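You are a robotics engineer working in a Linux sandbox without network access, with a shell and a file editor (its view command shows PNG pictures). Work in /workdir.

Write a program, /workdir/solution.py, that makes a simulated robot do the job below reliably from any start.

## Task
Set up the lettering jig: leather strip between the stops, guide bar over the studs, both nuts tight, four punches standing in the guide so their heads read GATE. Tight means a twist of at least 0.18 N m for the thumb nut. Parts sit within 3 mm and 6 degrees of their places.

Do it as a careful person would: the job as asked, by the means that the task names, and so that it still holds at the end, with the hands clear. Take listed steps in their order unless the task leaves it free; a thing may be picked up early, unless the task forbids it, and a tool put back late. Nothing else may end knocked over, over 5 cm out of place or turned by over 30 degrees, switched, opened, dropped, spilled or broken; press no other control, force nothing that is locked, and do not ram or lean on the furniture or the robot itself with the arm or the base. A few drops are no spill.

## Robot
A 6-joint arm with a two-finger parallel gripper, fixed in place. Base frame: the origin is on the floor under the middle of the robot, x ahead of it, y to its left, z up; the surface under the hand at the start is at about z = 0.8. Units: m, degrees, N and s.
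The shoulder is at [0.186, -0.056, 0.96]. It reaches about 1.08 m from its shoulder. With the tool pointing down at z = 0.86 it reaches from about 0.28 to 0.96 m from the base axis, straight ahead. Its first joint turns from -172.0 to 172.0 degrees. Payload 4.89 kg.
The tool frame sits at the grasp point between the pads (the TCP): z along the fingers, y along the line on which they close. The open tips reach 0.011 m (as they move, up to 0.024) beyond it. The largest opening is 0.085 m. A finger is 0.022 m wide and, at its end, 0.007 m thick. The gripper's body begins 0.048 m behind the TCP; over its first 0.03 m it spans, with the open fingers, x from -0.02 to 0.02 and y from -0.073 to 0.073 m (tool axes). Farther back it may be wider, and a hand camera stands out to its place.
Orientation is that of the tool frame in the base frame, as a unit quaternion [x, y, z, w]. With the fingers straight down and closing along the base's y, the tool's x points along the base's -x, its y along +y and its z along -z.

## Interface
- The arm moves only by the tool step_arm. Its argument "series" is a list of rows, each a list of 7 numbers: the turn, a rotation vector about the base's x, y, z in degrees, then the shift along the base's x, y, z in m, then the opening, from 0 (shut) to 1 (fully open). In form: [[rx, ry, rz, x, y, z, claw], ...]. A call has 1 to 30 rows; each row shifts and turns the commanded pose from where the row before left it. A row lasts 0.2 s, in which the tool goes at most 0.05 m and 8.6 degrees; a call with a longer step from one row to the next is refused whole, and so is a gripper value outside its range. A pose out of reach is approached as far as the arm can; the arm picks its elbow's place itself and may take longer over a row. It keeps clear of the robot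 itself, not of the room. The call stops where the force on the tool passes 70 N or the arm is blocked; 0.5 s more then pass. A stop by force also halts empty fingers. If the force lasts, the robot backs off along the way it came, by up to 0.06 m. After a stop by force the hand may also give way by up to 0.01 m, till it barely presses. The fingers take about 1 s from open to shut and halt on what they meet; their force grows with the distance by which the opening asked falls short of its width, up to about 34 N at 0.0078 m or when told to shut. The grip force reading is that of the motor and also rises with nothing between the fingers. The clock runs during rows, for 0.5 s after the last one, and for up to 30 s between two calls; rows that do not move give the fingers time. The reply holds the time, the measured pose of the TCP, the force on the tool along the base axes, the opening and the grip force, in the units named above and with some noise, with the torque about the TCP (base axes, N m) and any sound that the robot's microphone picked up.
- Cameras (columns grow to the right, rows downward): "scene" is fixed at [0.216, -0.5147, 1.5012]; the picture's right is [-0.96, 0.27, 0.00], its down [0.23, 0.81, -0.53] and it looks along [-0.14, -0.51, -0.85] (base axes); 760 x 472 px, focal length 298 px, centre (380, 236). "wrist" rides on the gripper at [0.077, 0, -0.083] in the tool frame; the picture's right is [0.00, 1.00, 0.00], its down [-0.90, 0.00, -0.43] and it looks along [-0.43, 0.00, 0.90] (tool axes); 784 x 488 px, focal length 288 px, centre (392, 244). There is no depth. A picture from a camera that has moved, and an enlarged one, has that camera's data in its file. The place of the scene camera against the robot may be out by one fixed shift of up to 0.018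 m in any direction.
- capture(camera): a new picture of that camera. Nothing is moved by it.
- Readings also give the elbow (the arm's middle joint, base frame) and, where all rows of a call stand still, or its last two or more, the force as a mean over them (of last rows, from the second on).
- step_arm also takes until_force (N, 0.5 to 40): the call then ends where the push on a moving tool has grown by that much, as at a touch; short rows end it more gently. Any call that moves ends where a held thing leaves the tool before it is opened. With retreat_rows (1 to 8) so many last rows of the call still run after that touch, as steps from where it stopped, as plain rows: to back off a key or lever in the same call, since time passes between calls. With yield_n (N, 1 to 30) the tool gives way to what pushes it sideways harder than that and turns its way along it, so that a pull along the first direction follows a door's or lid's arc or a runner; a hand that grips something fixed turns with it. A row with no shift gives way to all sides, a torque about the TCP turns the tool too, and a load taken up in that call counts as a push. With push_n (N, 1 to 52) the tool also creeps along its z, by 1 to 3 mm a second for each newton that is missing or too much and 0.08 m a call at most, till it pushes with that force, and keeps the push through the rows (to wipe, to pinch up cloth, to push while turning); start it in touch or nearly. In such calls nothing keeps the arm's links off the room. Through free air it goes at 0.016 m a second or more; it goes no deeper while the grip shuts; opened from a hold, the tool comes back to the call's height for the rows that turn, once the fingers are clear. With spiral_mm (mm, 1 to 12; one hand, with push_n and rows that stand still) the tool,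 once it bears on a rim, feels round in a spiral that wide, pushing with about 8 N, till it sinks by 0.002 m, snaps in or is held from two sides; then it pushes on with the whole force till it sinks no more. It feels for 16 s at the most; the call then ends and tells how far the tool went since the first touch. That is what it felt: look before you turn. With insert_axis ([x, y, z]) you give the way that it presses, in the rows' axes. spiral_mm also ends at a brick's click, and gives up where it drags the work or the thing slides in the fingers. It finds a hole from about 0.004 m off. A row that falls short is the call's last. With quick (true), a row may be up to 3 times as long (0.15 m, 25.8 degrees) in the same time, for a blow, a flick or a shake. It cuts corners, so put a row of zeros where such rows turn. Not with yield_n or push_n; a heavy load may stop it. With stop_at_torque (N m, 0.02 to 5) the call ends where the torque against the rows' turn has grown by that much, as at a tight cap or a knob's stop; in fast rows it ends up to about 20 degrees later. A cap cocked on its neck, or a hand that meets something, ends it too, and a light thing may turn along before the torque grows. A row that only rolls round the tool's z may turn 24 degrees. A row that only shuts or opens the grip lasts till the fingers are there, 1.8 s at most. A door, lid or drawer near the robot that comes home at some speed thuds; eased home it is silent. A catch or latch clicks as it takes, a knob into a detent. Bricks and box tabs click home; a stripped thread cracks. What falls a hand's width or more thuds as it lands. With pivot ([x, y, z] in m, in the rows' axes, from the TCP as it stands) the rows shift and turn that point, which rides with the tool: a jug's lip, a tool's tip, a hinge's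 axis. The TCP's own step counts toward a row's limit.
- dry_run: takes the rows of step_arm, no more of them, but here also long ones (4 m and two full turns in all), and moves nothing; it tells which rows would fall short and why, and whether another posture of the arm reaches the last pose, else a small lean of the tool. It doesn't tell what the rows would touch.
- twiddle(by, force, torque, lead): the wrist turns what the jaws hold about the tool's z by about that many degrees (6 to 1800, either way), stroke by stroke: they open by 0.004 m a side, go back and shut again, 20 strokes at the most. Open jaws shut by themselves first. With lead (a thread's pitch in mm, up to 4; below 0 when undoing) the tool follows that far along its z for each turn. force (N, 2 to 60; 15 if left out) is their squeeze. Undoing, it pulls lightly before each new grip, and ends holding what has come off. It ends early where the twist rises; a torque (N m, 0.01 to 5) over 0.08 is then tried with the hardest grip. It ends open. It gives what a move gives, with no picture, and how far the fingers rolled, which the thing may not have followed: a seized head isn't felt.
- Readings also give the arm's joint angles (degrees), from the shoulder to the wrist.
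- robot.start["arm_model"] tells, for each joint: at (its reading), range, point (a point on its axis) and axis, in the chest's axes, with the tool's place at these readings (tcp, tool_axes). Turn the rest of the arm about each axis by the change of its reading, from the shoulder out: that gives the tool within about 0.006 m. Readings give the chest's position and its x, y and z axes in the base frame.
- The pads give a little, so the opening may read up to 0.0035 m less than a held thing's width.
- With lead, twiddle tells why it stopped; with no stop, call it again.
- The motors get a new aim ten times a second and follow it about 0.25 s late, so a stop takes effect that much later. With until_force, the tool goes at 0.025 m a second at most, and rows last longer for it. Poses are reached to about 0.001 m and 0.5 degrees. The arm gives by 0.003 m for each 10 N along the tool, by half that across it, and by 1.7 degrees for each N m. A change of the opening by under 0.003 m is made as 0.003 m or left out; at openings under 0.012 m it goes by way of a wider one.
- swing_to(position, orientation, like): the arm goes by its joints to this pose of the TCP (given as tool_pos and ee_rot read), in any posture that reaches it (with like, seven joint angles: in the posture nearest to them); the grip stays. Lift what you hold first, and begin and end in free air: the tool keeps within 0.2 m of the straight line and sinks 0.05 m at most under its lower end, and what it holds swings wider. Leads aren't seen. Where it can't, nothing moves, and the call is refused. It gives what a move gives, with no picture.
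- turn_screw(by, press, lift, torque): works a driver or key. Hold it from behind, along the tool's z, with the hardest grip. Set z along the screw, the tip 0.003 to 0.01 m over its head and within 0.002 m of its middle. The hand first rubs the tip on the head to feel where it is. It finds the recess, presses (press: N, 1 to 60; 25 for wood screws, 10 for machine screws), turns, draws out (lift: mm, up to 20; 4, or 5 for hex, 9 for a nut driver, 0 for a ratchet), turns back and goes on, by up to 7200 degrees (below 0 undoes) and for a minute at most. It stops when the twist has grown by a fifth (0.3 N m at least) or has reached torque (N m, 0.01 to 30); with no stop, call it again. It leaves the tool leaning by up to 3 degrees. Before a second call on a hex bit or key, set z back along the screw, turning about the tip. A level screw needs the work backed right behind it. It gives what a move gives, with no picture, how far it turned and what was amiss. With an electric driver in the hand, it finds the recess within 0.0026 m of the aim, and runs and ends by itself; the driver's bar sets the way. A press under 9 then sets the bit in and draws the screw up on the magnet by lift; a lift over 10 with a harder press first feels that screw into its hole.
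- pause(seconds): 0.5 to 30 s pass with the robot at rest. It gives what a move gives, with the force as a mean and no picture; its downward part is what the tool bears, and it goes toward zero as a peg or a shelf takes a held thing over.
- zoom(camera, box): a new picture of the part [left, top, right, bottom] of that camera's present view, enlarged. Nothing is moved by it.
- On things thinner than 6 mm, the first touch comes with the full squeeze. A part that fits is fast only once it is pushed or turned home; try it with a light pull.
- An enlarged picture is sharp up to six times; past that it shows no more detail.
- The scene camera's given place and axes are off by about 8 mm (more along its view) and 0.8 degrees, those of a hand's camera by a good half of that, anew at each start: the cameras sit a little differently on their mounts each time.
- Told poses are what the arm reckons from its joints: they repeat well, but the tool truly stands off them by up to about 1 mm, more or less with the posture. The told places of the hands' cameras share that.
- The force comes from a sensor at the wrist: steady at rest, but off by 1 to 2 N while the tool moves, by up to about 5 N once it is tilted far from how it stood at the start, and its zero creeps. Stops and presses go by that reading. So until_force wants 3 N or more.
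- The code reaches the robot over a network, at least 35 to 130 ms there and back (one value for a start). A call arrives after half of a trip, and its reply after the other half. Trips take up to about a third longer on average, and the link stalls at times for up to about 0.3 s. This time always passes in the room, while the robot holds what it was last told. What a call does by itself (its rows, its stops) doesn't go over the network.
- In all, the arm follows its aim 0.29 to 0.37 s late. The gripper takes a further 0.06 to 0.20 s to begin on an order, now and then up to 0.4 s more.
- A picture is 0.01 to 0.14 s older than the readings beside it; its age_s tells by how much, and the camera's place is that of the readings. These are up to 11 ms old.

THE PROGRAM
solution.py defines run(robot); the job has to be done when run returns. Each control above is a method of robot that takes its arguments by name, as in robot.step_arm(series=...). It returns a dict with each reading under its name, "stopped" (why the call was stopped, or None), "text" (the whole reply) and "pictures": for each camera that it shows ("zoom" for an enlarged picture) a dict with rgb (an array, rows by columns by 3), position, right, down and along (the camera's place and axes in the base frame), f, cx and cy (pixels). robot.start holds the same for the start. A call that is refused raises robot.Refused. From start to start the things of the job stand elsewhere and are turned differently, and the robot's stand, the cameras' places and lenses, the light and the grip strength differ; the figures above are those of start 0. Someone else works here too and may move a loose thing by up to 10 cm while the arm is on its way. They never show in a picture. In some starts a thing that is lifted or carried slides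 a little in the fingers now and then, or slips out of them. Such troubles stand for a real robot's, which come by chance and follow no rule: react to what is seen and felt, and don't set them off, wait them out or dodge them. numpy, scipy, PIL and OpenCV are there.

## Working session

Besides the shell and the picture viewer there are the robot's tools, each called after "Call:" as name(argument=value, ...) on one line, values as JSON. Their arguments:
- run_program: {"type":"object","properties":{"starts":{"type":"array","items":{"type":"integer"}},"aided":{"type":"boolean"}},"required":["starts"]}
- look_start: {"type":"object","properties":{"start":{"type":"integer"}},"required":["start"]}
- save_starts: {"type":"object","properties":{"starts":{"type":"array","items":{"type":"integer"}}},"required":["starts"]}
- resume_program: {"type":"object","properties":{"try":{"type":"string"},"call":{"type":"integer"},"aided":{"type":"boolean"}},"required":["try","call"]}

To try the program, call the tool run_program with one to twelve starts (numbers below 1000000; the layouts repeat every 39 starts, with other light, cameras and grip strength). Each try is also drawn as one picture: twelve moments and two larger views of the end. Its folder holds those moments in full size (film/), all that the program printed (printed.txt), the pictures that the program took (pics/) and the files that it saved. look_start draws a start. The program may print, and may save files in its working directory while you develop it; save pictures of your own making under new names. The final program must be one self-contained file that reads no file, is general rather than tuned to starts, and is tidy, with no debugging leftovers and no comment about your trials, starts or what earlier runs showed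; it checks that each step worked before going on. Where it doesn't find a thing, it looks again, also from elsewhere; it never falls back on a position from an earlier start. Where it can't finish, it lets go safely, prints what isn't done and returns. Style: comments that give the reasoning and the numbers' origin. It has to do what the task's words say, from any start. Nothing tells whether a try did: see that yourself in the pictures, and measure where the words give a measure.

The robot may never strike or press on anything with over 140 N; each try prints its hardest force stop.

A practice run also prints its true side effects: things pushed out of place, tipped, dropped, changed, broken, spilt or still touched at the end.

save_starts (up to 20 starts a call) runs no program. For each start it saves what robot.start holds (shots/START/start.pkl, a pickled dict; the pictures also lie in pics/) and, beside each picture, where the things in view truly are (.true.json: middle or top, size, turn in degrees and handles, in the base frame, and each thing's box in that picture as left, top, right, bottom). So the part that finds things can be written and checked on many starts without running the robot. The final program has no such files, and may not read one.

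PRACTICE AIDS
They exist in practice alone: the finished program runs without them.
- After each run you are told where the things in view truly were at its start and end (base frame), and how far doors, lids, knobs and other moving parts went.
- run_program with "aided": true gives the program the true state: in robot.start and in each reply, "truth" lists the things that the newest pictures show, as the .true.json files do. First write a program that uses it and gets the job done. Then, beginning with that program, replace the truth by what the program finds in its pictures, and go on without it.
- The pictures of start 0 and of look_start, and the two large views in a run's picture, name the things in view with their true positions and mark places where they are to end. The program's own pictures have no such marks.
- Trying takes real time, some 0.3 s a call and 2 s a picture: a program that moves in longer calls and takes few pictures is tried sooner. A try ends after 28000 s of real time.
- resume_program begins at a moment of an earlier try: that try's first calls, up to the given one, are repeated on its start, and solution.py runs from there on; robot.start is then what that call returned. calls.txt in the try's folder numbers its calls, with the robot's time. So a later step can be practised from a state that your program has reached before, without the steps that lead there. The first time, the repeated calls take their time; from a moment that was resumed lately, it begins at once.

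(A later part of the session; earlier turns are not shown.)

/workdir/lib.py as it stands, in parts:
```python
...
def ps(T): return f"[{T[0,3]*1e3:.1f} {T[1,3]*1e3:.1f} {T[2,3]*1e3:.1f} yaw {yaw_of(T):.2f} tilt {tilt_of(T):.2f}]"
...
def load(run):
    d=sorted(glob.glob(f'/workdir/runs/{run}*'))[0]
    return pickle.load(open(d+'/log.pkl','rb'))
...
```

```bash
cd /workdir && cat src/c_find.py; cat ev.sh dr.sh tr.sh lib.py sh.py ed.py
```

```text
# ---------------------------------------------------------------- recognising parts

def is_grey(colours):
    rgb = np.median(colours, 0)
    return np.ptp(rgb) < 0.25 * rgb.max() + 5


def is_blue(colours):
    return blueness(np.median(colours, 0)) > 0.1


def is_leather(colours):
    """Plain tan: unlike the red fob's, its green stands well over its blue."""
    red, green, blue = np.median(colours, 0)
    plain = np.median(np.abs(np.diff(np.log(colours[:, 1] + 5)))) < 0.06
    return plain and blue < 0.75 * red and 0 <= red - green < 3.2 * (green - blue)


def is_metal(colours):
    """Brass and steel mirror the room, so they may be anything but blue."""
    return blueness(np.median(colours, 0)) < 0.08


def is_white(colours):
    rgb = np.median(colours, 0)
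    return np.ptp(rgb) < 0.35 * rgb.max() and rgb.max() > 60


class Shape:
    """A kind of part.

    outline: its top edges as it stands upright; edges: those that an eye sees then, and
    body: those it sees in any pose; boxes: its bulk; face, hue: where to read its colour,
    and the test for that; period: the turn after which it looks the same (0: round);
    levels: likely heights of its underside over the desk (mm); sway: how far it may be
    expected to tilt about its x and y (degrees); toppled: its other ways of resting on
    the desk, each a quarter turn further from upright.
    """

    def __init__(self, outline, edges, boxes, face, hue, period, levels, sway,
                 body=None, toppled=()):
        self.outline, self.edges, self.body, self.boxes = outline, edges, body or edges, boxes
        self.face, self.hue = face[:, :3] * MM, hue
        self.period, self.levels = period, DESK + np.array(levels) * MM
        self.freedom = (*sway, 5, 10, 10, 8)
        self.rests = [np.eye(4), *toppled]
        self.top = np.array([0, 0, outline[:, 2].mean() * MM])
        self.middle = corners(boxes[:1]).mean(0)
        self.flip = about(self.middle, turn(rx=180))
        self.radius = np.linalg.norm(outline[:, :2], axis=1).max() * MM
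        # One for each pair of opposite faces.
        self.normals = np.array([(0, 0, 1), *map(heading, range(0, 180, 90 if period else 15))])

    def coloured(self, view, T):
        colours = view.colours(carry(T, self.face))
        return len(colours) > 0.2 * len(self.face) and self.hue(colours)

    def yaws(self, cell, around=None):
        """Turns to try, so close that no edge moves by more than about a cell."""
        if not self.period:
            return [0.0 if around is None else around]
        step = min(np.degrees(1.3 * cell / self.radius), 6.0)
        if around is None:
            return np.arange(0, self.period, step)
        return around + step * np.arange(-int(9 / step), int(9 / step) + 1)


def block(half_x, half_y, top, foot=0):
    return box((-half_x, -half_y, foot), (half_x, half_y, top))


A_JIG = Shape(np.vstack([rectangle(-PLATE[0], PLATE[0], -PLATE[1], PLATE[1], PLATE[2]), STOPS]),
              jig_edges,
              [block(*PLATE)] + [box((x - 3, -3, 0), (x + 3, 3, STUD_TOP)) for x in (-STUD_X, STUD_X)],
              rectangle(-85, 85, -27, 27, PLATE[2]), is_grey, 180, [0], (0, 0))
A_STRIP = Shape(STRIP_TOP, strip_edges, [block(*STRIP)],
                rectangle(-42, 42, -8, 8, STRIP[2]), is_leather, 180, [10, 0, 18], (1, 5))
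A_BAR = Shape(np.vstack([rectangle(-BAR[0], BAR[0], -BAR[1], BAR[1], BAR[2]), BAR_HOLES]),
              bar_edges, [block(*BAR)],
              rectangle(-85, 85, -11, 11, BAR[2]), is_blue, 180, [0, 10, 19, 35], (5, 5))
A_NUT = Shape(np.vstack([NUT_BORE, NUT_RIM]), nut_edges,
              [block(NUT_R, NUT_R * 0.42, NUT_TOP)._replace(pose=turn(rz=a))
               for a in (0, 45, 90, 135)],
              arc((0, 0, NUT_TOP), 9, 12), is_metal, 0, [0], (2, 2),
              toppled=[shift(-(NUT_HUB + NUT_TOP) / 2 * MM, 0, (NUT_R - 1) * MM) @ turn(ry=90),
                       shift(z=NUT_TOP * MM) @ turn(ry=180)])
# Steel mirrors the desk, so a standing punch is known by its label alone.
A_PUNCH = Shape(LABEL, label_edges, [block(*PUNCH, foot=DIE), block(6, 6, DIE)],
                rectangle(-5.7, 5.7, -5.7, 5.7, PUNCH[2], 2), is_white, 90, [RACK_FLOOR], (0, 0),
                body=punch_edges,
                toppled=[shift(-PUNCH[2] / 2 * MM, 0, PUNCH[0] * MM) @ turn(ry=90)])

WORD = "GATE"
NUTS = ("first nut", "second nut")
SHAPES = {"jig": A_JIG, "strip": A_STRIP, "bar": A_BAR,
          **dict.fromkeys(NUTS, A_NUT), **dict.fromkeys(WORD, A_PUNCH)}

Seen = namedtuple("Seen", "shape pose")


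def bulk(seen):
    return placed(seen.pose, seen.shape.boxes)


def solid(seen):
    """Points all through a part, 2 mm apart; a nut's boxes are cut to its wheel and hub."""
    points = filled(seen.shape.boxes, 0.002)
    if seen.shape is A_NUT:
        x, y, z = points.T / MM
        points = points[np.hypot(x, y) < np.where(z > NUT_HUB, NUT_R, HUB_R)]
    return carry(seen.pose, points)


def top_of(seen):
    return carry(seen.pose, seen.shape.top)


def middle_of(seen):
    return carry(seen.pose, seen.shape.middle)


def normals_of(seen):
    return seen.shape.normals @ seen.pose[:3, :3].T


def upright(seen):
    """A punch may lean by some 15 degrees in the rack's wide holes."""
    return tilt_of(seen.pose) < 20


def guesses(view, shape, point, radius, cell, levels, yaw=None, count=1):
    """Places near the line of sight to `point` where outline and colour suit the shape."""
    found = []
    for level in levels:
        centre = view.onto(view.project(point), level + shape.top[2])
        found += candidates(view, shape.outline, level, centre, radius,
                            shape.yaws(cell, yaw), cell, count)
    kept = []
    for score, T in sorted(found, key=lambda guess: -guess[0]):
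        # Of the same thing, guessed at several levels, the best guess is enough.
        pixel = view.project(carry(T, shape.top))
        again = any(np.linalg.norm(view.project(carry(K, shape.top)) - pixel)
                    * view.pixel_size(T[:3, 3]) < 0.5 * shape.radius for _, K in kept)
        if not again and shape.coloured(view, T):
            kept.append((score, T))
    return kept


def crossing(eyes, points):
    """The point nearest to the lines from the eyes through the points."""
    across = [np.eye(3) - np.outer(d, d) for d in unit(np.array(points) - eyes)]
    return np.linalg.solve(sum(across), sum(a @ eye for a, eye in zip(across, eyes)))


def right_way_up(views, shape, T):
    """The part at pose T; a nut's outline is much the same upside down, but its hub shows."""
    if shape is A_NUT and T[2, 2] > 0.5 and support(views, lambda _: HUB_RIM, T @ shape.flip)[0] > 0.4:
        T = refine(views, nut_edges, T @ shape.flip, shape.freedom).pose
    return Seen(shape, T)


def measure(views, near, radius=0.02):
    """An upright part's pose from one or two views, given roughly where it is; None if it
    is not there."""
    shape, yaw = near.shape, yaw_of(near.pose)
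    found = [guesses(view, shape, top_of(near), radius, min(shape.radius / 16, 0.001),
                     [near.pose[2, 3]], yaw) for view in views]
    starts = [near.pose]
    if all(found):
        tops = [carry(f[0][1], shape.top) for f in found]
        top = crossing([v.eye for v in views], tops) if len(views) > 1 else tops[0]
        starts.append(flat(top - shape.top,
                           np.mean([wrap(yaw_of(f[0][1]) - yaw) for f in found]) + yaw))
    freedom = shape.freedom
    if len(views) == 1:         # only a long part's size tells its distance
        freedom = ON_DESK if shape.radius < 0.04 else (*freedom[:5], 5)
    fit = max((refine(views, shape.edges, start, freedom) for start in starts),
              key=lambda fit: fit.support)
    # Parts that are there reach 0.85 to 1; wood grain and print stay under 0.7.
    there = (fit.support > 0.72 and fit.pose[2, 3] > DESK - 0.012
             and any(shape.coloured(view, fit.pose) for view in views))
    return right_way_up(views, shape, fit.pose) if there else None


def bare_desk(views, beside):
    """Map of the bare desk: no view shows an edge there, it has the hue of the area `beside`
    the parts, and it hangs together with that area, which the floor does not."""
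    hues, seen, edges = [], [], False
    for view in views:
        pixels = view.project(PLAN)
        light = np.log(view.sample(pixels) + 15)
        hues.append(cv2.blur(light - light.mean(2, keepdims=True), (3, 3)))
        shown = view.inside(pixels)
        shown[shown] = view.sees(PLAN[shown])
        seen.append(room_in(shown) > 0.012)
        # Grain and soft shadows change brightness by under 25 % a cell, and hue by 16 %.
        steps = cv2.morphologyEx(light.mean(2), cv2.MORPH_GRADIENT, np.ones((3, 3)))
        edges |= seen[-1] & (steps > 0.25)
    hues, seen = np.array(hues), np.array(seen)
    wood = np.median(hues[seen & beside], 0)
    bare = (seen & (np.linalg.norm(hues - wood, axis=3) < 0.16)).any(0) & ~edges
    _, patches = cv2.connectedComponents((room_in(bare) > 2.2 * CELL).astype(np.uint8))
    joined = np.isin(patches, patches[beside & (patches > 0)])
    return widened(joined.astype(np.uint8), 2) > 0


def blue_spots(view):
    """Middles of the blue patches that have about the guide bar's size, the bluest first."""
    blue = blueness(view.smooth)
    mask = cv2.morphologyEx((blue > 0.2).astype(np.uint8), cv2.MORPH_CLOSE, np.ones((3, 3)))
    count, labels = cv2.connectedComponents(mask)
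    spots = []
    for k in range(1, count):
        points = view.onto(np.argwhere(labels == k)[:, ::-1], DESK + 0.012)
        centre, sides, _ = cv2.minAreaRect(points[:, :2].astype(np.float32))
        # Seen at a slant, its 18 mm of height add to its width.
        if 0.12 < max(sides) < 0.23 and 0.02 < min(sides) < 0.08 and 0.3 < np.hypot(*centre) < 1.1:
            spots.append((-np.median(blue[labels == k]), *centre))
    return [np.array([x, y, DESK]) for _, x, y in sorted(spots)]


# ---------------------------------------------------------------- reading letters

# Middle lines of the letters' strokes, mm from the label's middle.
STROKES = {
    "G": [[(3.5, 2.9), (1.8, 4.1), (-0.5, 4.2), (-2.7, 3.1), (-3.9, 1), (-3.9, -1), (-2.7, -3.1),
           (-0.5, -4.2), (1.8, -4.1), (3.7, -3.2), (3.7, -0.7), (0.9, -0.7)]],
    "A": [[(-3.9, -4.4), (0, 4.4), (3.9, -4.4)], [(-2.6, -2), (2.6, -2)]],
    "T": [[(-3.6, 4.2), (3.6, 4.2)], [(0, 4.2), (0, -4.4)]],
    "E": [[(3.3, 4.2), (-2.7, 4.2), (-2.7, -4.2), (3.3, -4.2)], [(-2.7, 0.2), (3.0, 0.2)]],
}


def glyph(letter):
    """The letter at four pixels to the millimetre, 11.5 mm square."""
    image = np.full((47, 47), 255, np.uint8)
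    for stroke in STROKES[letter]:
        cv2.polylines(image, [np.rint(np.array(stroke) * 4 + 23).astype(np.int32)], False, 0, 6)
    return cv2.GaussianBlur(image.astype(np.float32), (0, 0), 1.5)


def read_letter(view, T):
    """The letter on the head of a punch at pose T (None if there is none), and that pose
    turned so that its x runs along the letter's line."""
    x, y = np.meshgrid(*[np.linspace(-7.25, 7.25, 59)] * 2)     # T may be 1.5 mm off
    label = np.dstack([x, y, np.full_like(x, PUNCH[2])]) * MM
    scores = []
    for spin in (0, 90, 180, 270):
        image = view.sample(view.project(carry(T @ turn(rz=spin), label))).mean(2)
        image = cv2.GaussianBlur(image, (0, 0), 1.5)
        scores += [(cv2.matchTemplate(image, glyph(letter), cv2.TM_CCOEFF_NORMED).max(),
                    letter, spin) for letter in WORD]
    score, letter, spin = max(scores)
    # The right letter correlates by 0.8 and more, a wrong one by under 0.65.
    return (letter if score > 0.72 else None), T @ turn(rz=spin)


# ---------------------------------------------------------------- parts that have fallen

DIRECTIONS = 12                 # edges are sorted into so many


def edge_maps(view, pixel_size, reaches, masked):
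    """For each direction, how well an edge that runs so is borne out at each pixel: by
    edges within `reaches` mm, beyond what grain and clutter give anywhere around."""
    free = np.pad(np.ones(view.size[::-1] - 2, np.float32), 1)
    for b in masked:
        outline = view.project(corners([b], MM)).clip(-5000, 5000).astype(np.int32)
        cv2.fillConvexPoly(free, cv2.convexHull(outline), 0)
    field, maps = edge_directions(view.smooth, 4.0), []
    for doubled in np.arange(DIRECTIONS) * 360 / DIRECTIONS:
        sharp = (np.maximum(field @ -heading(doubled)[:2], 0) ** 2 * free).astype(np.float32)
        near = np.mean([widened(sharp, int(reach * MM / pixel_size)) for reach in reaches], 0)
        maps.append((near - 0.7 * cv2.blur(near, (int(0.03 / pixel_size),) * 2)) * free)
    return np.array(maps)


class Scatter:
    """Finds a part that may lie in any way: poses are strewn over the desk and the things
    on it, and those whose edges show best in all views climb to where they show better."""

    def __init__(self, views, shape):
        self.views, self.shape = views, shape
        self.random = np.random.default_rng(0)
        # Forty of the part's edge points, from its middle, for each of 400 lines of sight.
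        self.sights = unit(self.random.normal(size=(400, 3)))
        models = [shape.body(shape.middle / MM + 300 * sight) for sight in self.sights]
        edges = np.array([m[np.linspace(0, len(m) - 1, 40).astype(int)] for m in models])
        self.points, self.ways = edges[..., :3] * MM - shape.middle, edges[..., 3:]

    def merit(self, turns, places, maps):
        total = 0
        for view, edge_map in zip(self.views, maps):
            axes = view.camera[:3, :3]
            rows, middles = turns.transpose(0, 2, 1) @ axes, (places - view.eye) @ axes
            sight = (self.sights @ (rows @ -middles[..., None])[..., 0].T).argmax(0)
            points, ways = self.points[sight] @ rows + middles[:, None], self.ways[sight] @ rows
            rays = points[..., :2] / points[..., 2:]
            ways = ways[..., :2] - rays * ways[..., 2:]
            way = np.rint(np.arctan2(ways[..., 1], ways[..., 0]) * DIRECTIONS / np.pi).astype(int)
            pixels = np.rint(rays * view.f + view.centre).astype(int).clip(0, view.size - 1)
            total = total + edge_map[way % DIRECTIONS, pixels[..., 1], pixels[..., 0]].mean(1)
        return total

    def strewn(self, centre, radius, heights, count):
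        """Poses at rest or leaning, let down until they touch what is under them."""
        random, shape = self.random, self.shape
        rests = random.choice(2 * shape.rests + [turn(rx=90)], count)[:, :3, :3]
        leans = random.normal(size=(count, 3)) * random.choice([0, 0.2, 0.45], (count, 1))
        spins = np.outer(random.uniform(0, 2 * np.pi, count), [0, 0, 1])
        turns = (Rotation.from_rotvec(spins) * Rotation.from_rotvec(leans)).as_matrix() @ rests
        places = centre + random.uniform(-radius, radius, (count, 3)) * [1, 1, 0]
        body = filled(shape.boxes[:1], max(0.012, shape.radius / 5)) - shape.middle
        points = body @ turns.transpose(0, 2, 1) + places[:, None]
        # It may also lie on something unknown, or be sunk in a hole.
        places[:, 2] += ((heights[cells_of(points)] - points[..., 2]).max(1)
                         + random.choice([0, 0, 0.006, -0.006], count))
        return turns, places

    def find(self, centre, radius, obstacles, twins):
        """The likeliest poses near `centre`, clear of the known `twins` of the part."""
        turns, places = self.strewn(centre, radius, relief(obstacles), 80000)
        size = np.mean([view.pixel_size(centre) for view in self.views])
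        extent = np.linalg.norm(self.points, axis=2).max()
        for reaches, rounds in (((1.5, 3, 5), ((2000, 3), (1000, 2), (500, 1.5))),
                                ((0.5, 1, 2), ((300, 1), (200, 0.7), (100, 0.5)))):
            maps = [edge_maps(view, size, reaches, twins) for view in self.views]
            merits = np.hstack([self.merit(turns[k:k + 4000], places[k:k + 4000], maps)
                                for k in range(0, len(places), 4000)])
            for count, stride in rounds:        # so many of the best take steps of so many mm
                best = np.argsort(-merits)[:count]
                turns, places, merits = turns[best], places[best], merits[best]
                for _ in range(12):
                    sway, slide = self.random.normal(size=(2, count, 3)) * stride * MM
                    tried = (Rotation.from_rotvec(sway / extent).as_matrix() @ turns,
                             places + 0.7 * slide)
                    merit = self.merit(*tried, maps)
                    up = merit > merits
                    turns[up], places[up], merits[up] = tried[0][up], tried[1][up], merit[up]
        kept = []
        for k in np.argsort(-merits):
            if all(np.linalg.norm(places[k] - places[j]) > 0.004
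                   or turns[k, :, 2] @ turns[j, :, 2] < 0.97 for j in kept):
                kept.append(k)
        return [pose(places[k], turns[k]) @ pose(-self.shape.middle) for k in kept[:10]]


def measure_fallen(views, shape, T):
    """The support for a part that lies about in pose T, and its pose; None if it is not there."""
    if T[2, 2] < 0 and shape is not A_NUT:      # the others' edges are alike either way up
        T = T @ shape.flip
    fit = refine(views, shape.body, T, ANYHOW, (2, 1.2, 0.7, 0.5))
    seen = right_way_up(views, shape, fit.pose)
    whole = sum(len(shape.body(carry(inv(fit.pose), view.eye) / MM)) for view in views)
    # The edges of steel are faint; but from above, a punch that lies mirrors nothing coloured.
    if shape is A_PUNCH:
        axis = carry(fit.pose, line((0, 0, 5), (0, 0, PUNCH[2] - 5))[:, :3] * MM)
        coloured = upright(seen) or any(len(c) and is_grey(c)
                                        for c in (view.colours(axis) for view in views))
    else:
        coloured = any(shape.coloured(view, fit.pose) for view in views)
    there = (fit.support > (0.68 if shape is A_PUNCH else 0.72) and fit.seen > 0.45 * whole
             and coloured and middle_of(seen)[2] > DESK - 0.002)
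    return (fit.support, seen) if there else None
#!/bin/sh
for d in /workdir/runs/$1_*; do echo "--- ${d##*start}"; grep '!!\|DONE\|SHORT\|Error\|search' $d/dev.txt | sed 's/  */ /g' | cut -c1-150 | head -${2:-14}; grep -i "not done\|CRASH" $d/printed.txt; done; date
#!/bin/sh
# compact story of each drop
for d in /workdir/runs/$1_*; do echo "--- ${d##*start}"; python3 - $d <<'P'
import re,sys
out='';last=None
for l in open(sys.argv[1]+'/dev.txt'):
    w=l.split()
    if 'DROP' in l: out+=f"\n{w[0]} {w[2]}:"
    elif ('fallen' in l or 'meas' in l) and ' OK ' in l: last=re.search(r' ([\d.]+) y\S+ t([\d.]+)\]',l)
    elif 'rummage' in l: out+=' r'
    elif '!!' in l and 'drop' not in l: out+=f" <{w[0]} {l.split('!! ')[1].split(' [')[0]}>"
    elif 'took' in l and out: out+=' '+(w[2] if w[2] not in out.split('\n')[-1] else '')+('p' if 'AUX' in l else 'W')+'('+re.search(r'T(\d+)',l.split(']')[-1])[1]+')'
    elif 'DONE' in l or 'Error' in l or 'SHORT' in l: out+=' '+' '.join(w)[:60]
print(out.strip())
P
done; date
#!/bin/sh
# tr.sh RUN FROM TO : trace between two clock times
d=$(ls -d /workdir/runs/$1* | head -1)
awk -v a=${2:-0} -v b=${3:-99999} '($1+0>=a && $1+0<=b) || $1+0==0' $d/dev.txt | sed 's/; the commanded pose now lies on the row.s line, as far along as the tool got//; s/  */ /g' | grep -v "${X:-zzzz}" | cut -c1-170
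import glob,os,pickle
from PIL import Image, ImageDraw
for f in sorted(glob.glob('/workdir/src/[a-y]_*.py')): exec(compile(open(f).read(),f,'exec'))
np.set_printoptions(suppress=True, linewidth=220, precision=2)
def ps(T): return f"[{T[0,3]*1e3:.1f} {T[1,3]*1e3:.1f} {T[2,3]*1e3:.1f} yaw {yaw_of(T):.2f} tilt {tilt_of(T):.2f}]"
def pv(T): return str(np.r_[Rotation.from_matrix(T[:3,:3]).as_rotvec(degrees=True),T[:3,3]*1e3].round(2))
def load(run):
    d=sorted(glob.glob(f'/workdir/runs/{run}*'))[0]
    return pickle.load(open(d+'/log.pkl','rb'))
def mk(e,mount=None):
    p=dict(e['pic']); p['rgb']=cv2.imdecode(p['rgb'],1)
    return View(p,e['mount'] if mount is None else mount,[Box(*b) for b in e['blockers']])
def draw(v,items=(),s=1,text='',boxes=()):
    im=cv2.resize(v.rgb.clip(0,255).astype(np.uint8),None,fx=s,fy=s,interpolation=cv2.INTER_CUBIC)
    cols=[(255,0,0),(0,255,0),(255,0,255),(0,255,255)]
    for k,(model,T) in enumerate(items):
        e=model(carry(inv(T),v.eye)/MM) if callable(model) else model; W=carry(T,e[:,:3]*MM); W=W[v.sees(W)]
        for a in v.project(W): cv2.circle(im,(int(round((a[0]+.5)*s-.5)),int(round((a[1]+.5)*s-.5))),1,cols[k%4],-1)
    for b in boxes:
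        c=np.array(list(itertools.product(*zip(b.lo,b.hi)))); h=cv2.convexHull((v.project(carry(b.pose,c))*s).clip(-5000,5000).astype(np.int32)); cv2.polylines(im,[h],True,(0,255,255),1)
    cv2.putText(im,text,(4,14),0,.45,(255,255,0),1)
    return im
def sheet(ims,cols=2,out='/workdir/v/a.png',s=1):
    ims=[cv2.resize(i,None,fx=s,fy=s,interpolation=cv2.INTER_AREA) for i in ims]
    h=max(i.shape[0] for i in ims);w=max(i.shape[1] for i in ims)
    M=np.zeros((h*((len(ims)+cols-1)//cols),w*cols,3),np.uint8)
    for k,i in enumerate(ims): M[k//cols*h:k//cols*h+i.shape[0],k%cols*w:k%cols*w+i.shape[1]]=i
    Image.fromarray(M).save(out)
from lib import *
import sys
L,_=load(sys.argv[1]); ims=[]
for i in map(int,sys.argv[2:]):
    e=L[i]; v=mk(e); f=max(e['fits'],key=lambda f:f[3],default=None)
    if f: v.blockers=[Box(*b) for b in f[4]]
    ims.append(draw(v,[(globals()[f[0]],f[2])] if f and f[0] in globals() else [],1,str(i)+(' %.2f'%f[3] if f else '')))
sheet(ims,3 if len(ims)>4 else 2,s=0.7 if len(ims)>2 else 0.8)
def sub(p,pairs):
    p='/workdir/src/'+p; s=open(p).read()
    for a,b in pairs:
        assert s.count(a)==1,(p,a,s.count(a))
        s=s.replace(a,b)
    open(p,'w').write(s)
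def between(p,a,b,new):
    p='/workdir/src/'+p; s=open(p).read(); i=s.index(a); j=s.index(b,i) if b else len(s)
    open(p,'w').write(s[:i]+new+s[j:])
```

```bash
cd /workdir && ls runs | awk -F_ '{print $1}' | sort | uniq -c | tail -12; for d in runs/02[5-8]*; do echo $d $(grep 'A_JIG OK' $d/dev.txt | sed 's/.*OK \[[^ ]* [^ ]* \([^ ]*\) .*/\1/' | python3 -c "
import sys,numpy as np
a=np.array([float(x) for x in sys.stdin]); print(len(a), a.min(), np.median(a), a.max()) if len(a) else 0") '| bar' $(grep 'A_BAR OK' $d/dev.txt | sed 's/.*OK \[[^ ]* [^ ]* \([^ ]*\) .*/\1/' | python3 -c "
import sys,numpy as np
a=np.array([float(x) for x in sys.stdin]); a=a[(a>816)&(a<823)]; print(len(a), a.min(), np.median(a), a.max()) if len(a) else 0"); done
```

```text
      1 017
      8 018
      4 019
      1 020
      1 021
      1 022
      1 023
      5 024
      4 025
      4 026
      8 027
     12 028
runs/025_start10 2 798.9 799.3 799.7 | bar
runs/025_start24 2 799.0 799.15 799.3 | bar
runs/025_start29 2 799.1 799.3 799.5 | bar
runs/025_start50 2 799.3 799.55 799.8 | bar
runs/026_start10 3 799.4 799.5 799.9 | bar
runs/026_start24 3 798.9 799.3 799.6 | bar
runs/026_start29 3 799.2 799.5 799.6 | bar
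runs/026_start50 3 799.6 799.6 799.6 | bar
runs/027_start54 16 799.4 799.8 800.2 | bar 8 818.3 818.95 819.4
runs/027_start55 16 798.9 799.45 800.0 | bar 6 818.2 818.7 818.9
runs/027_start56 7 794.3 800.0 800.3 | bar
runs/027_start57 20 799.3 799.6 800.0 | bar 10 818.2 818.4 818.8
runs/027_start58 13 799.1 799.7 799.9 | bar 6 818.6 819.1 819.6
runs/027_start59 16 798.8 799.5 799.8 | bar 5 818.7 818.7 818.9
runs/027_start60 16 799.0 799.6 800.0 | bar 7 817.8 818.4 819.2
runs/027_start61 14 799.2 799.6 799.9 | bar 6 817.8 818.5 818.9
runs/028_start0 16 799.4 799.6500000000001 800.1 | bar 11 818.5 819.0 819.7
runs/028_start10 5 798.9 799.7 799.9 | bar
runs/028_start12 15 797.8 799.5 799.8 | bar 10 818.4 819.05 819.4
runs/028_start15 15 799.3 799.8 800.1 | bar 10 818.7 819.0 819.3
runs/028_start24 18 798.9 799.3 800.1 | bar 8 818.9 819.05 819.3
runs/028_start28 16 798.7 799.7 800.0 | bar 11 818.7 819.1 819.4
runs/028_start29 14 799.2 799.4 799.5 | bar 9 818.6 818.7 819.0
runs/028_start39 15 799.6 800.0 800.3 | bar 10 818.9 819.2 819.4
runs/028_start4 17 799.4 799.6 800.0 | bar 11 818.7 819.2 819.5
runs/028_start44 14 799.6 799.9 800.2 | bar 9 818.2 818.9 819.5
runs/028_start56 12 794.4 800.0 800.2 | bar 7 818.6 819.1 819.6
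runs/028_start9 18 799.4 799.75 800.4 | bar 13 818.6 819.1 819.5
```

```bash
cd /workdir && X='refit\|letter' ./tr.sh 028_start44 800 900; echo; X='refit\|letter' ./tr.sh 028_start15 990 1060
```

```text
 801.1 hover [ 0.1 -0.1 -0.3 0.5 0.2 -20.2]
 803.4 stop: r8: touch [393.3 -656.5 891.8 y-4.8 t176.6] [0.0, -0.2, 1.2] w14.0
 805.1 stop: r5: touch [393.3 -656.7 891.8 y-4.8 t176.6] [0.1, -0.4, 1.4] w14.0
 822.6 push: 1, -0.249, 1.2959] joints allow a turn about the tool's z of: [60.0, -280.0] the tool went since the first touch: [-0.0019, -0.0005, -0.0001] chest position:
 822.6 lowered False gap 11.3 [ -0.1 0.4 0.9 -1.9 0.9 -11.4]
 828.3 held 142 [ -3.7 0.2 -179.9 -7.7 -0.2 -59.4] [0.73] 0.73
 831.3 hover [ 0.3 -0.1 0.1 1. -0.2 -21.3]
 833.7 stop: r8: touch [393.8 -655.9 891.5 y-4.6 t177.6] [0.1, -0.2, 0.7] w14.0
 835.3 stop: r5: touch [393.8 -656.1 891.5 y-4.6 t177.6] [-0.3, -0.3, 1.7] w14.0
 852.8 push: .137, -0.2489, 1.296] joints allow a turn about the tool's z of: [60.0, -280.0] the tool went since the first touch: [-0.0019, -0.0004, -0.0001] chest positi
 852.8 lowered False gap 12.1 [ -0.3 0. 1.2 -1.2 0.5 -12.1]
 852.8 !! it does not go into its place ['stand_punch', '_insert', 'insert'] [391.9 -656.6 891.2 y-5.8 t177.4]
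 852.8 > park [386.8 -656.6 831.6 y174.2 t0.3]
 852.8 > set_down [536.0 -584.0 800.0 y-60.0 t0.0] [386.8 -656.6 831.6 y174.2 t0.3]
 859.1 stop: r23: the held thing left the tool [533.5 -578.7 884.7 y121.2 t177.8] [-0.7, -0.3, 1.3] w0.0
 859.1 !! a part slipped out of the fingers ['park', 'set_down', 'ferry', 'fly', 'follow', 'step'] [533.5 -578.7 884.7 y121.2 t177.8]
 860.5 search T
 860.5 rummage T [ 0.54 -0.58 0.86]
 874.3 fallen [143, 144, 145] A_PUNCH OK [531.0 -577.7 799.4 y-149.9 t0.2] s0.74 571
 874.3 fallen [143, 144, 145] A_PUNCH OK [531.0 -577.7 799.4 y30.2 t0.2] s0.74 571
 874.3 fallen [143, 144, 145] A_PUNCH OK [531.0 -577.7 799.4 y120.1 t0.2] s0.74 571
 883.4 meas [146, 147] A_PUNCH OK [530.6 -578.0 799.7 y119.9 t0.2] s0.99 96 d0.5
 898.0 meas [151, 152] A_JIG OK [401.1 -657.8 799.9 y-4.1 t0.0] s0.90 362 d0.2

 990.5 fallen [197, 198, 199] A_PUNCH OK [596.0 -422.7 807.0 y169.5 t90.0] s0.90 630
1004.7 meas [203, 204] A_JIG OK [529.0 -530.4 799.5 y-2.7 t0.0] s0.92 366 d0.2
1009.9 meas [205, 206] A_PUNCH OK [568.3 -532.2 819.4 y177.1 t0.0] s0.99 96 d0.1
1013.9 meas [207, 208] A_PUNCH OK [541.9 -530.7 819.6 y177.1 t0.0] s0.99 96 d0.2
1017.8 meas [209, 210] A_PUNCH OK [516.2 -528.1 820.4 y177.0 t0.0] s0.97 96 d0.3
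1022.9 meas [211, 212] A_BAR OK [529.1 -530.0 819.2 y-3.0 t0.2] s0.90 431 d0.1
1022.9 offset [0.32 0.22 0.17 0.22]
1022.9 offset [0.16 0.41 0.18 0.22]
1022.9 offset [1.19 1.26 0.05 0.22]
1022.9 offset [149.24 -12.57 26.35 89.83]
1022.9 == stand_punch E
1037.9 !! the fingers closed to 0 mm ['stand_punch', 'fetch', 'take'] [594.0 -453.8 826.5 y86.7 t179.4]
1046.4 meas [213, 214] A_JIG OK [529.1 -530.3 799.9 y-2.7 t0.0] s0.93 364 d0.1
1051.7 meas [215, 216] A_PUNCH OK [568.5 -532.3 818.8 y177.0 t0.0] s0.99 96 d0.2
1055.6 meas [217, 218] A_PUNCH OK [542.0 -530.7 819.3 y177.1 t0.0] s0.99 96 d0.1
1059.7 meas [219, 220] A_PUNCH OK [516.4 -528.1 820.1 y176.8 t0.0] s0.96 96 d0.2
```

```bash
cd /workdir && X='refit\|letter\|offset' ./tr.sh 028_start44 700 802; echo;  X='refit\|letter\|offset' ./tr.sh 028_start15 1060 1130; grep -n "A_JIG OK" runs/028_start56/dev.txt | head -20 | cut -c1-120
```

```text
 702.5 fallen [132, 133, 134] A_PUNCH OK [539.7 -574.5 806.9 y-75.2 t90.3] s0.86 630
 702.5 > find_head T 
 726.0 took T [ 54.1 0. -171.7 15.1 0. -48.8] w14.0 [-44.19 -43.68 23.31] 14+12 l55 T90 AUX
 726.0 > set_down [568.7 -567.1 800.0 y14.8 t0.0] [539.9 -575.4 807.1 y-93.7 t90.1]
 730.1 held 137 [-53.4 0.4 171.6 15.7 -0.2 -49. ] [0.93] 0.93
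 735.2 stop: r15: touch [554.8 -570.5 850.0 y-165.1 t145.4] [-1.4, -0.5, 2.1] w14.0
 736.5 stop: r3: touch [554.6 -570.7 849.9 y-165.1 t145.3] [-1.6, -1.0, 2.1] w14.0
 736.5 > let_go [569.1 -567.1 800.7 y14.3 t0.1]
 746.7 meas [138, 139] A_PUNCH OK [570.6 -566.9 798.8 y14.7 t0.1] s0.97 96 d1.5
 756.2 took T [ -0. -0. -180. -0.1 -0. -55.8] w14.0 [-58.11 17.21 151.95] 14+12 l0 T0 
 764.1 held 140 [ 7.3 -0. 179.8 -6.7 -0.2 -56.4] [0.74] 0.94
 767.2 hover [ -0.2 0. 0.1 2.1 -0.1 -21.1]
 769.1 stop: r6: touch [391.2 -656.5 891.5 y-4.8 t175.2] [-0.9, 0.1, 0.9] w14.0
 770.8 stop: r5: touch [391.2 -656.5 891.5 y-4.8 t175.2] [-0.8, -0.3, 1.0] w14.0
 788.2 push: 0.1321, -0.247, 1.299] joints allow a turn about the tool's z of: [60.0, -280.0] the tool went since the first touch: [-0.002, -0.0005, -0.0001] chest positi
 788.2 lowered False gap 14.9 [ -0.7 0.1 1. -0.1 0.4 -15. ]
 794.1 held 141 [ 4.7 0.1 179.9 -8.8 -0.3 -60.2] [0.71] 0.77
 801.1 hover [ 0.1 -0.1 -0.3 0.5 0.2 -20.2]

1069.2 fallen [221, 222, 223] A_PUNCH NO [592.3 -484.8 806.9 y169.5 t90.0] s0.00 0
1069.2 search E
1069.2 rummage E [ 0.59 -0.45 0.81]
1077.3 fallen [224, 225, 226] A_PUNCH OK [528.9 -355.5 807.0 y8.3 t90.2] s0.91 556
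1077.3 fallen [224, 225, 226] A_PUNCH OK [524.8 -417.6 806.7 y11.4 t89.7] s0.91 556
1077.3 fallen [224, 225, 226] A_PUNCH OK [529.0 -356.3 803.1 y-86.6 t78.8] s0.75 510
1077.3 fallen [224, 225, 226] A_PUNCH OK [529.0 -356.2 803.3 y-86.8 t78.7] s0.75 510
1077.3 fallen [224, 225, 226] A_PUNCH OK [529.1 -356.0 804.2 y-84.1 t74.9] s0.74 491
1077.3 fallen [224, 225, 226] A_PUNCH OK [525.1 -416.9 800.2 y176.8 t82.6] s0.81 574
1077.3 fallen [224, 225, 226] A_PUNCH OK [524.9 -417.0 806.3 y-3.7 t84.2] s0.79 578
1089.1 fallen [227, 228, 229] A_PUNCH OK [524.6 -417.6 806.8 y-159.1 t90.2] s0.92 630
1103.1 meas [233, 234] A_BAR OK [529.2 -530.1 819.1 y-3.0 t0.2] s0.92 421 d0.1
1103.1 == stand_punch E
1117.6 took E [ 0.2 90.2 0.7 -31.1 -0.2 -19.7] w14.0 [-52.42 41.58 314.09] 14+12 l0 T90 AUX
1117.6 > park [524.8 -417.5 806.5 y157.7 t89.8]
1117.6 > set_down [470.0 -408.0 807.0 y-179.9 t90.0] [524.8 -417.5 806.5 y157.7 t89.8]
1122.7 held 235 [ 0.3 92.7 0.6 -32.1 -0. -20.1] [0.97] 0.97
1127.8 stop: r17: touch [438.8 -408.4 827.9 y179.9 t177.1] [0.2, 0.7, 1.4] w14.0
1129.0 stop: r3: touch [438.8 -408.4 827.9 y179.9 t177.1] [0.8, 0.6, 1.4] w14.0
1129.0 > let_go [469.8 -408.2 806.3 y124.0 t89.9]
7:  22.6   meas [7] A_JIG OK [321.6 649.6 794.4 y54.7 t0.0] s0.92 231 d4.2
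25:  65.1   meas [29, 30] A_JIG OK [320.2 648.0 800.1 y54.6 t0.0] s0.92 632 d2.2
35: 103.3   meas [34, 35] A_JIG OK [320.1 648.1 800.2 y54.6 t0.0] s0.92 632 d0.6
49: 161.8   meas [41, 42] A_JIG OK [320.4 646.3 799.7 y52.8 t0.0] s0.85 437 d2.0
61: 205.4   meas [48, 49] A_JIG OK [319.7 644.8 800.0 y53.1 t0.0] s0.90 405 d0.7
83: 266.5   meas [62, 63] A_JIG OK [319.7 644.9 800.2 y53.1 t0.0] s0.90 403 d0.1
100: 312.1   meas [69, 70] A_JIG OK [319.9 645.0 799.9 y53.0 t0.0] s0.89 373 d0.2
116: 351.7   meas [76, 77] A_JIG OK [319.7 644.9 800.0 y53.1 t0.0] s0.88 369 d0.2
135: 418.6   meas [92, 93] A_JIG OK [319.9 645.0 800.0 y53.0 t0.0] s0.90 358 d0.1
157: 485.8   meas [102, 103] A_JIG OK [319.8 644.8 800.0 y53.1 t0.0] s0.88 351 d0.2
179: 554.9   meas [119, 120] A_JIG OK [319.9 644.8 800.1 y53.1 t0.0] s0.88 350 d0.1
213: 675.7   meas [142, 143] A_JIG OK [319.8 644.9 799.8 y53.1 t0.0] s0.88 350 d0.1
```

```bash
cd /workdir && python3 sh.py 028_start44 140 141 142 151 && python3 - <<'P'
from lib import *
L,_=load('028_start44')
for i in (139,140,141,142):
    print(i, ps(L[i]['pose']))
    for t in L[i]['truth'] or []:
        if any(k in t.get('name','') for k in ('punch','guide','jig')): print('   ',{k:v for k,v in t.items() if k not in('box','size','handles')})
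P
```

```text
139 [569.4 -572.2 927.4 yaw 91.94 tilt 179.35]
    {'name': 'lettering jig', 'centre': [0.4, -0.657, 0.826], 'yaw': 176.0, 'tilt': 0, 'foot_top_z': [0.8, 0.853]}
    {'name': 'guide bar', 'centre': [0.401, -0.657, 0.828], 'yaw': 175.0, 'tilt': 0, 'foot_top_z': [0.819, 0.837]}
    {'name': 'letter punch', 'centre': [0.439, -0.66, 0.849], 'yaw': 175.0, 'tilt': 0, 'foot_top_z': [0.819, 0.879]}
    {'name': 'letter punch', 'centre': [0.414, -0.658, 0.849], 'yaw': 175.0, 'tilt': 0, 'foot_top_z': [0.819, 0.879]}
    {'name': 'letter punch', 'centre': [0.57, -0.566, 0.83], 'yaw': -75.0, 'tilt': 0, 'foot_top_z': [0.8, 0.86]}
    {'name': 'letter punch', 'centre': [0.587, -0.652, 0.835], 'yaw': -157.0, 'tilt': 0, 'foot_top_z': [0.805, 0.865]}
    {'name': 'punch rack', 'centre': [0.575, -0.684, 0.81], 'yaw': -157.0, 'tilt': 0, 'foot_top_z': [0.8, 0.82]}
140 [389.2 -656.5 898.7 yaw -4.36 tilt 179.59]
    {'name': 'lettering jig', 'centre': [0.4, -0.657, 0.826], 'yaw': 176.0, 'tilt': 0, 'foot_top_z': [0.8, 0.853]}
    {'name': 'guide bar', 'centre': [0.401, -0.657, 0.828], 'yaw': 175.0, 'tilt': 0, 'foot_top_z': [0.819, 0.837]}
    {'name': 'letter punch', 'centre': [0.439, -0.66, 0.849], 'yaw': 175.0, 'tilt': 0, 'foot_top_z': [0.819, 0.879]}
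    {'name': 'letter punch', 'centre': [0.414, -0.658, 0.849], 'yaw': 175.0, 'tilt': 0, 'foot_top_z': [0.819, 0.879]}
    {'name': 'letter punch', 'centre': [0.389, -0.656, 0.874], 'yaw': 176.0, 'tilt': 0, 'foot_top_z': [0.844, 0.904]}
    {'name': 'letter punch', 'centre': [0.587, -0.652, 0.835], 'yaw': -157.0, 'tilt': 0, 'foot_top_z': [0.805, 0.865]}
    {'name': 'punch rack', 'centre': [0.575, -0.684, 0.81], 'yaw': -157.0, 'tilt': 0, 'foot_top_z': [0.8, 0.82]}
141 [390.9 -655.8 895.7 yaw -3.92 tilt 174.95]
    {'name': 'lettering jig', 'centre': [0.4, -0.657, 0.826], 'yaw': 176.0, 'tilt': 0, 'foot_top_z': [0.8, 0.853]}
    {'name': 'guide bar', 'centre': [0.401, -0.657, 0.828], 'yaw': 176.0, 'tilt': 0, 'foot_top_z': [0.819, 0.837]}
    {'name': 'letter punch', 'centre': [0.439, -0.66, 0.849], 'yaw': 176.0, 'tilt': 0, 'foot_top_z': [0.819, 0.879]}
    {'name': 'letter punch', 'centre': [0.414, -0.658, 0.849], 'yaw': 176.0, 'tilt': 0, 'foot_top_z': [0.819, 0.879]}
    {'name': 'letter punch', 'centre': [0.393, -0.655, 0.871], 'yaw': 176.0, 'tilt': 4, 'foot_top_z': [0.84, 0.901]}
    {'name': 'letter punch', 'centre': [0.587, -0.652, 0.835], 'yaw': -157.0, 'tilt': 0, 'foot_top_z': [0.805, 0.865]}
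    {'name': 'punch rack', 'centre': [0.575, -0.684, 0.81], 'yaw': -157.0, 'tilt': 0, 'foot_top_z': [0.8, 0.82]}
142 [393.7 -655.6 898.6 yaw -3.68 tilt 176.90]
    {'name': 'lettering jig', 'centre': [0.4, -0.657, 0.826], 'yaw': 176.0, 'tilt': 0, 'foot_top_z': [0.8, 0.853]}
    {'name': 'guide bar', 'centre': [0.401, -0.656, 0.828], 'yaw': 176.0, 'tilt': 0, 'foot_top_z': [0.819, 0.837]}
    {'name': 'letter punch', 'centre': [0.439, -0.659, 0.849], 'yaw': 176.0, 'tilt': 0, 'foot_top_z': [0.819, 0.879]}
    {'name': 'letter punch', 'centre': [0.414, -0.657, 0.849], 'yaw': 176.0, 'tilt': 0, 'foot_top_z': [0.819, 0.879]}
    {'name': 'letter punch', 'centre': [0.394, -0.655, 0.874], 'yaw': 176.0, 'tilt': 2, 'foot_top_z': [0.844, 0.904]}
    {'name': 'letter punch', 'centre': [0.587, -0.652, 0.835], 'yaw': -157.0, 'tilt': 0, 'foot_top_z': [0.805, 0.865]}
    {'name': 'punch rack', 'centre': [0.575, -0.684, 0.81], 'yaw': -157.0, 'tilt': 0, 'foot_top_z': [0.8, 0.82]}
```

View /workdir/v/a.png

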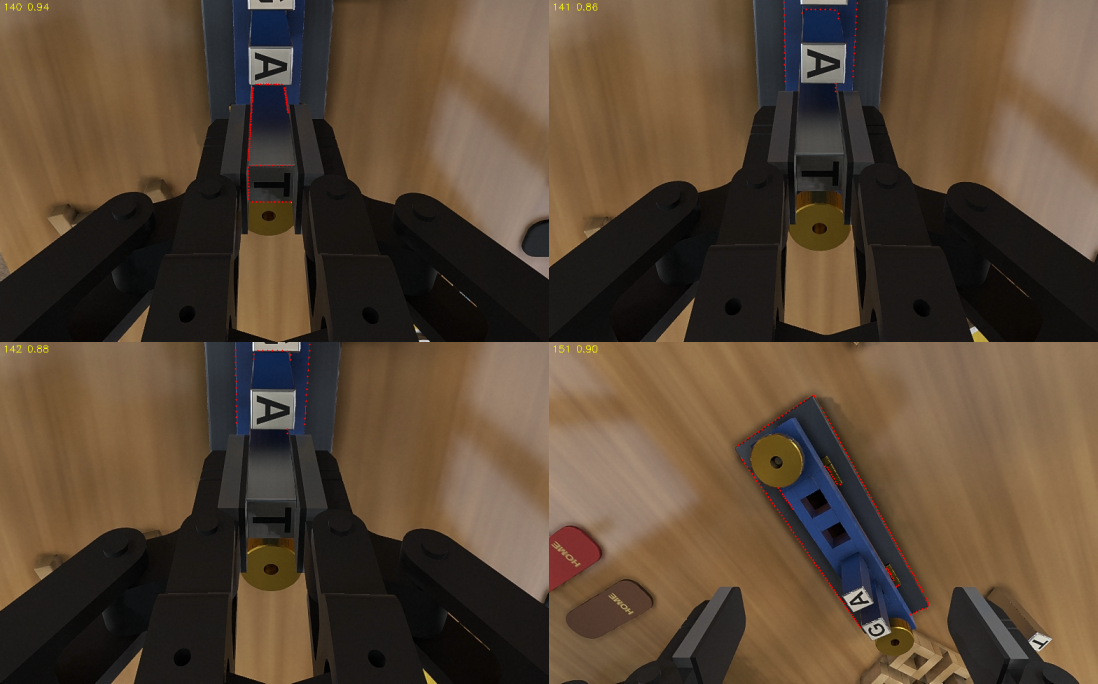

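```bash
cd /workdir && grep -n "behind" src_011/*.py src_018/*.py src_019/*.py src_027/*.py | grep -v "def \|\"\"\"" | cut -c1-170; grep -h "held [0-9]" runs/027*/dev.txt | awk '{$1="";print}' | sed 's/  */ /g' | head -80
```

```text
src_011/e_bench.py:59:        return self.hand.look(points).behind(blockers)
src_011/f_job.py:103:        view = view.behind(self.obstacles(*SHAPES))
src_011/f_job.py:140:            view = view.behind(self.obstacles(base) + bulk(self.carried(hand.pose)))
src_018/e_bench.py:80:        return self.hand.look(points).behind(blockers)
src_018/f_handle.py:104:        view = view.behind(self.obstacles(*SHAPES))
src_018/f_handle.py:141:            view = view.behind(self.obstacles(base) + bulk(self.carried(hand.pose)))
src_019/e_bench.py:92:        return self.hand.look(points).behind(blockers)
src_019/f_handle.py:147:        views, freedom = [view.behind(self.obstacles(*SHAPES))], (0.5, 3, 0.5, 3, 0.5, 1.5)
src_019/f_handle.py:252:            view = view.behind(self.obstacles(base) + bulk(self.carried(hand.pose)))
src_027/e_bench.py:89:        return self.hand.look(points).behind(blockers)
src_027/f_handle.py:194:        views, freedom = [view.behind(self.obstacles(*SHAPES))], (0.5, 3, 0.5, 3, 0.5, 1.5)
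src_027/f_handle.py:323:            view = view.behind(self.obstacles(base) + bulk(self.carried(hand.pose)))
 held 21 [ 1.1 -0.1 -179.7 0.2 1. -23.4] [0.93] 0.93
 held 28 [ -0.5 -0. 179.9 0.3 0.8 -28.2] [0.94] 0.94
 held 35 [ -0.1 -0.3 -0. 0. 0.5 -28.7] [0.92] 0.92
 held 46 [ -0.2 -0.6 -0. -0.4 0.6 -28.6] [0.87] 0.87
 held 65 [ 0. 0. 0. -0.5 0. -54.6] [0.16] 0.48
 held 66 [ 0. 0. 0. -0.5 0. -54.6] [0.2] 0.45
 held 67 [ -0. 14.1 0. -15.2 0.2 -57.2] [0.16] 0.63
 held 68 [ -0. 14.1 0. -15.2 0.2 -57.2] [0.28] 0.4
 held 84 [-124.9 0.6 129.5 28.9 0.3 -21.6] [0.92] 0.92
 held 90 [ 58.9 -0.3 -170. 13.8 0.3 -49.8] [0.83] 0.83
 held 93 [ 0. -2.2 -0. -4.1 0.1 -62.4] [0.69] 0.77
 held 102 [ -0. -1.6 -0. -1.9 -0.1 -58.8] [0.77] 0.84
 held 111 [ 0.2 -2.7 0. -1.5 0. -60.5] [0.72] 0.82
 held 118 [ 0.1 -3.2 0. -4.1 -0.1 -63.2] [0.68] 0.81
 held 127 [ -0.6 -0.6 -0. 0.1 0.5 -55.4] [0.75] 0.78
 held 21 [ -0.1 -0.1 0. 1.2 0.1 -21.1] [0.99] 0.99
 held 42 [ -0.1 -0.1 0.1 -0.7 0.4 -27.6] [0.98] 0.98
 held 49 [ -0.7 0.1 180. 0.4 0.1 -28.4] [0.95] 0.95
 held 60 [ -0.9 0.1 180. 0.1 0.2 -28.5] [0.95] 0.95
 held 83 [ 0.1 -0.5 0. -0.1 0.1 -55.6] [0.92] 0.92
 held 92 [ -0. -0.4 0. 0.3 0.2 -55.5] [0.9] 0.9
 held 101 [ -0. -9.8 0. 6.5 0.1 -55.8] [0.93] 0.93
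 held 110 [ 0. -5.1 0.1 3.2 0.3 -55.7] [0.91] 0.91
 held 21 [ 0.1 0.2 0. 0.9 0.3 -23.6] [0.98] 0.98
 held 42 [ -0.5 0.2 179.9 0.4 0.4 -28.4] [0.97] 0.97
 held 61 [ -0.1 -0.1 -180. 0.1 0.2 -28.6] [0.94] 0.94
 held 88 [ -0. -0.1 -0. 0.4 0.2 -27.8] [0.91] 0.91
 held 103 [ 0. -0.6 -0. 0.4 0. -54.9] [0.87] 0.87
 held 112 [ 0. -0. 0.1 0.1 0.4 -56.2] [0.89] 0.89
 held 121 [ -0. -0.3 -0. 0.6 0.1 -55. ] [0.89] 0.89
 held 24 [ -0.1 -0.4 0. -0.5 0.1 -21.2] [0.96] 0.96
 held 31 [ -0.6 -0. 179.9 0.5 0.2 -28.3] [0.96] 0.96
 held 38 [ -0. -0.7 -0. -0.5 0.3 -28.4] [0.91] 0.91
 held 49 [ -0. -0.8 -0. -0. 0. -29.1] [0.9] 0.9
 held 64 [ 0.1 -0.2 0. -0.3 0.3 -55.7] [0.85] 0.85
 held 73 [ 0.1 0.4 0. 0.4 0.3 -54.9] [0.86] 0.86
 held 82 [ 0. -0.4 0. 0.3 0.1 -55.6] [0.92] 0.92
 held 91 [ 0. 0.1 0.1 -0.2 0.4 -54.6] [0.9] 0.9
 held 21 [ -0. 0.1 -0. -0.6 -0.1 -23.1] [0.96] 0.96
 held 28 [ 0.1 0.2 -179.8 -0.1 -0.1 -29. ] [0.97] 0.97
 held 35 [ 0. -0. 0. 0.3 -0.1 -28.1] [0.95] 0.95
 held 46 [ -0. -0.4 0. -0.2 0.1 -28.9] [0.93] 0.93
 held 47 [ 0. -0.7 0. 0.1 0.4 -28.8] [0.92] 0.92
 held 58 [ 0. -0.5 0. 0. -0.1 -28.8] [0.92] 0.92
 held 77 [ 0.1 0.8 0. 0.3 0.2 -54.1] [0.91] 0.91
 held 86 [ 0.1 0.3 0. 1.4 0.2 -54.1] [0.89] 0.89
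 held 95 [ 0.2 0.3 0.1 0.6 0.4 -53.5] [0.86] 0.86
 held 104 [ 0. -0.1 0. 0.8 0. -54.4] [0.89] 0.89
 held 21 [ -0. -0.8 0.1 0. 0.2 -21.9] [0.98] 0.98
 held 26 [ -0.1 -1.9 0. 0.7 0.1 -22.4] [0.98] 0.98
 held 33 [ 0.6 0. -179.8 -0. 0.1 -27.8] [0.97] 0.97
 held 40 [ -0. -0.5 -0. -0.5 0. -28.2] [0.96] 0.96
 held 51 [ 0.1 -0.7 0. 0.6 -0.1 -28.6] [0.92] 0.92
 held 70 [ 0.1 -0.2 0. 0.8 0.1 -54.7] [0.89] 0.89
 held 79 [ -0.1 0.7 -0. -0.3 -0. -54.8] [0.89] 0.89
 held 88 [ -0. -5.6 -0. 3.6 -0.2 -56.2] [0.91] 0.91
 held 97 [ -0. -0.6 -0. 0.7 0. -55.3] [0.93] 0.93
 held 104 [ 0. 6.3 0. -9.6 0.1 -58.4] [0.62] 0.91
 held 105 [ 0.1 -5. 0. 3.1 -0.1 -57.8] [0.75] 0.94
 held 21 [ -0. -0.2 0.1 1. 0.2 -22.2] [0.98] 0.98
 held 28 [ 0.4 -0.2 -179.9 0.3 0.1 -27.9] [0.94] 0.94
 held 35 [ 0. -0.5 0. -0.5 0. -28.6] [0.93] 0.93
 held 50 [ -0.1 0. 0. -0.2 0.3 -27.8] [0.89] 0.89
 held 65 [ -0.3 -0.7 0.1 0.1 0.3 -55.6] [0.92] 0.92
 held 74 [ -0. -0. 0. 0.2 0.2 -54.6] [0.86] 0.86
 held 83 [ 0.1 -9.5 -0. 6.6 -0.2 -55.2] [0.88] 0.88
 held 92 [ 0. -9.6 0. 6.6 0.2 -55.3] [0.88] 0.88
```

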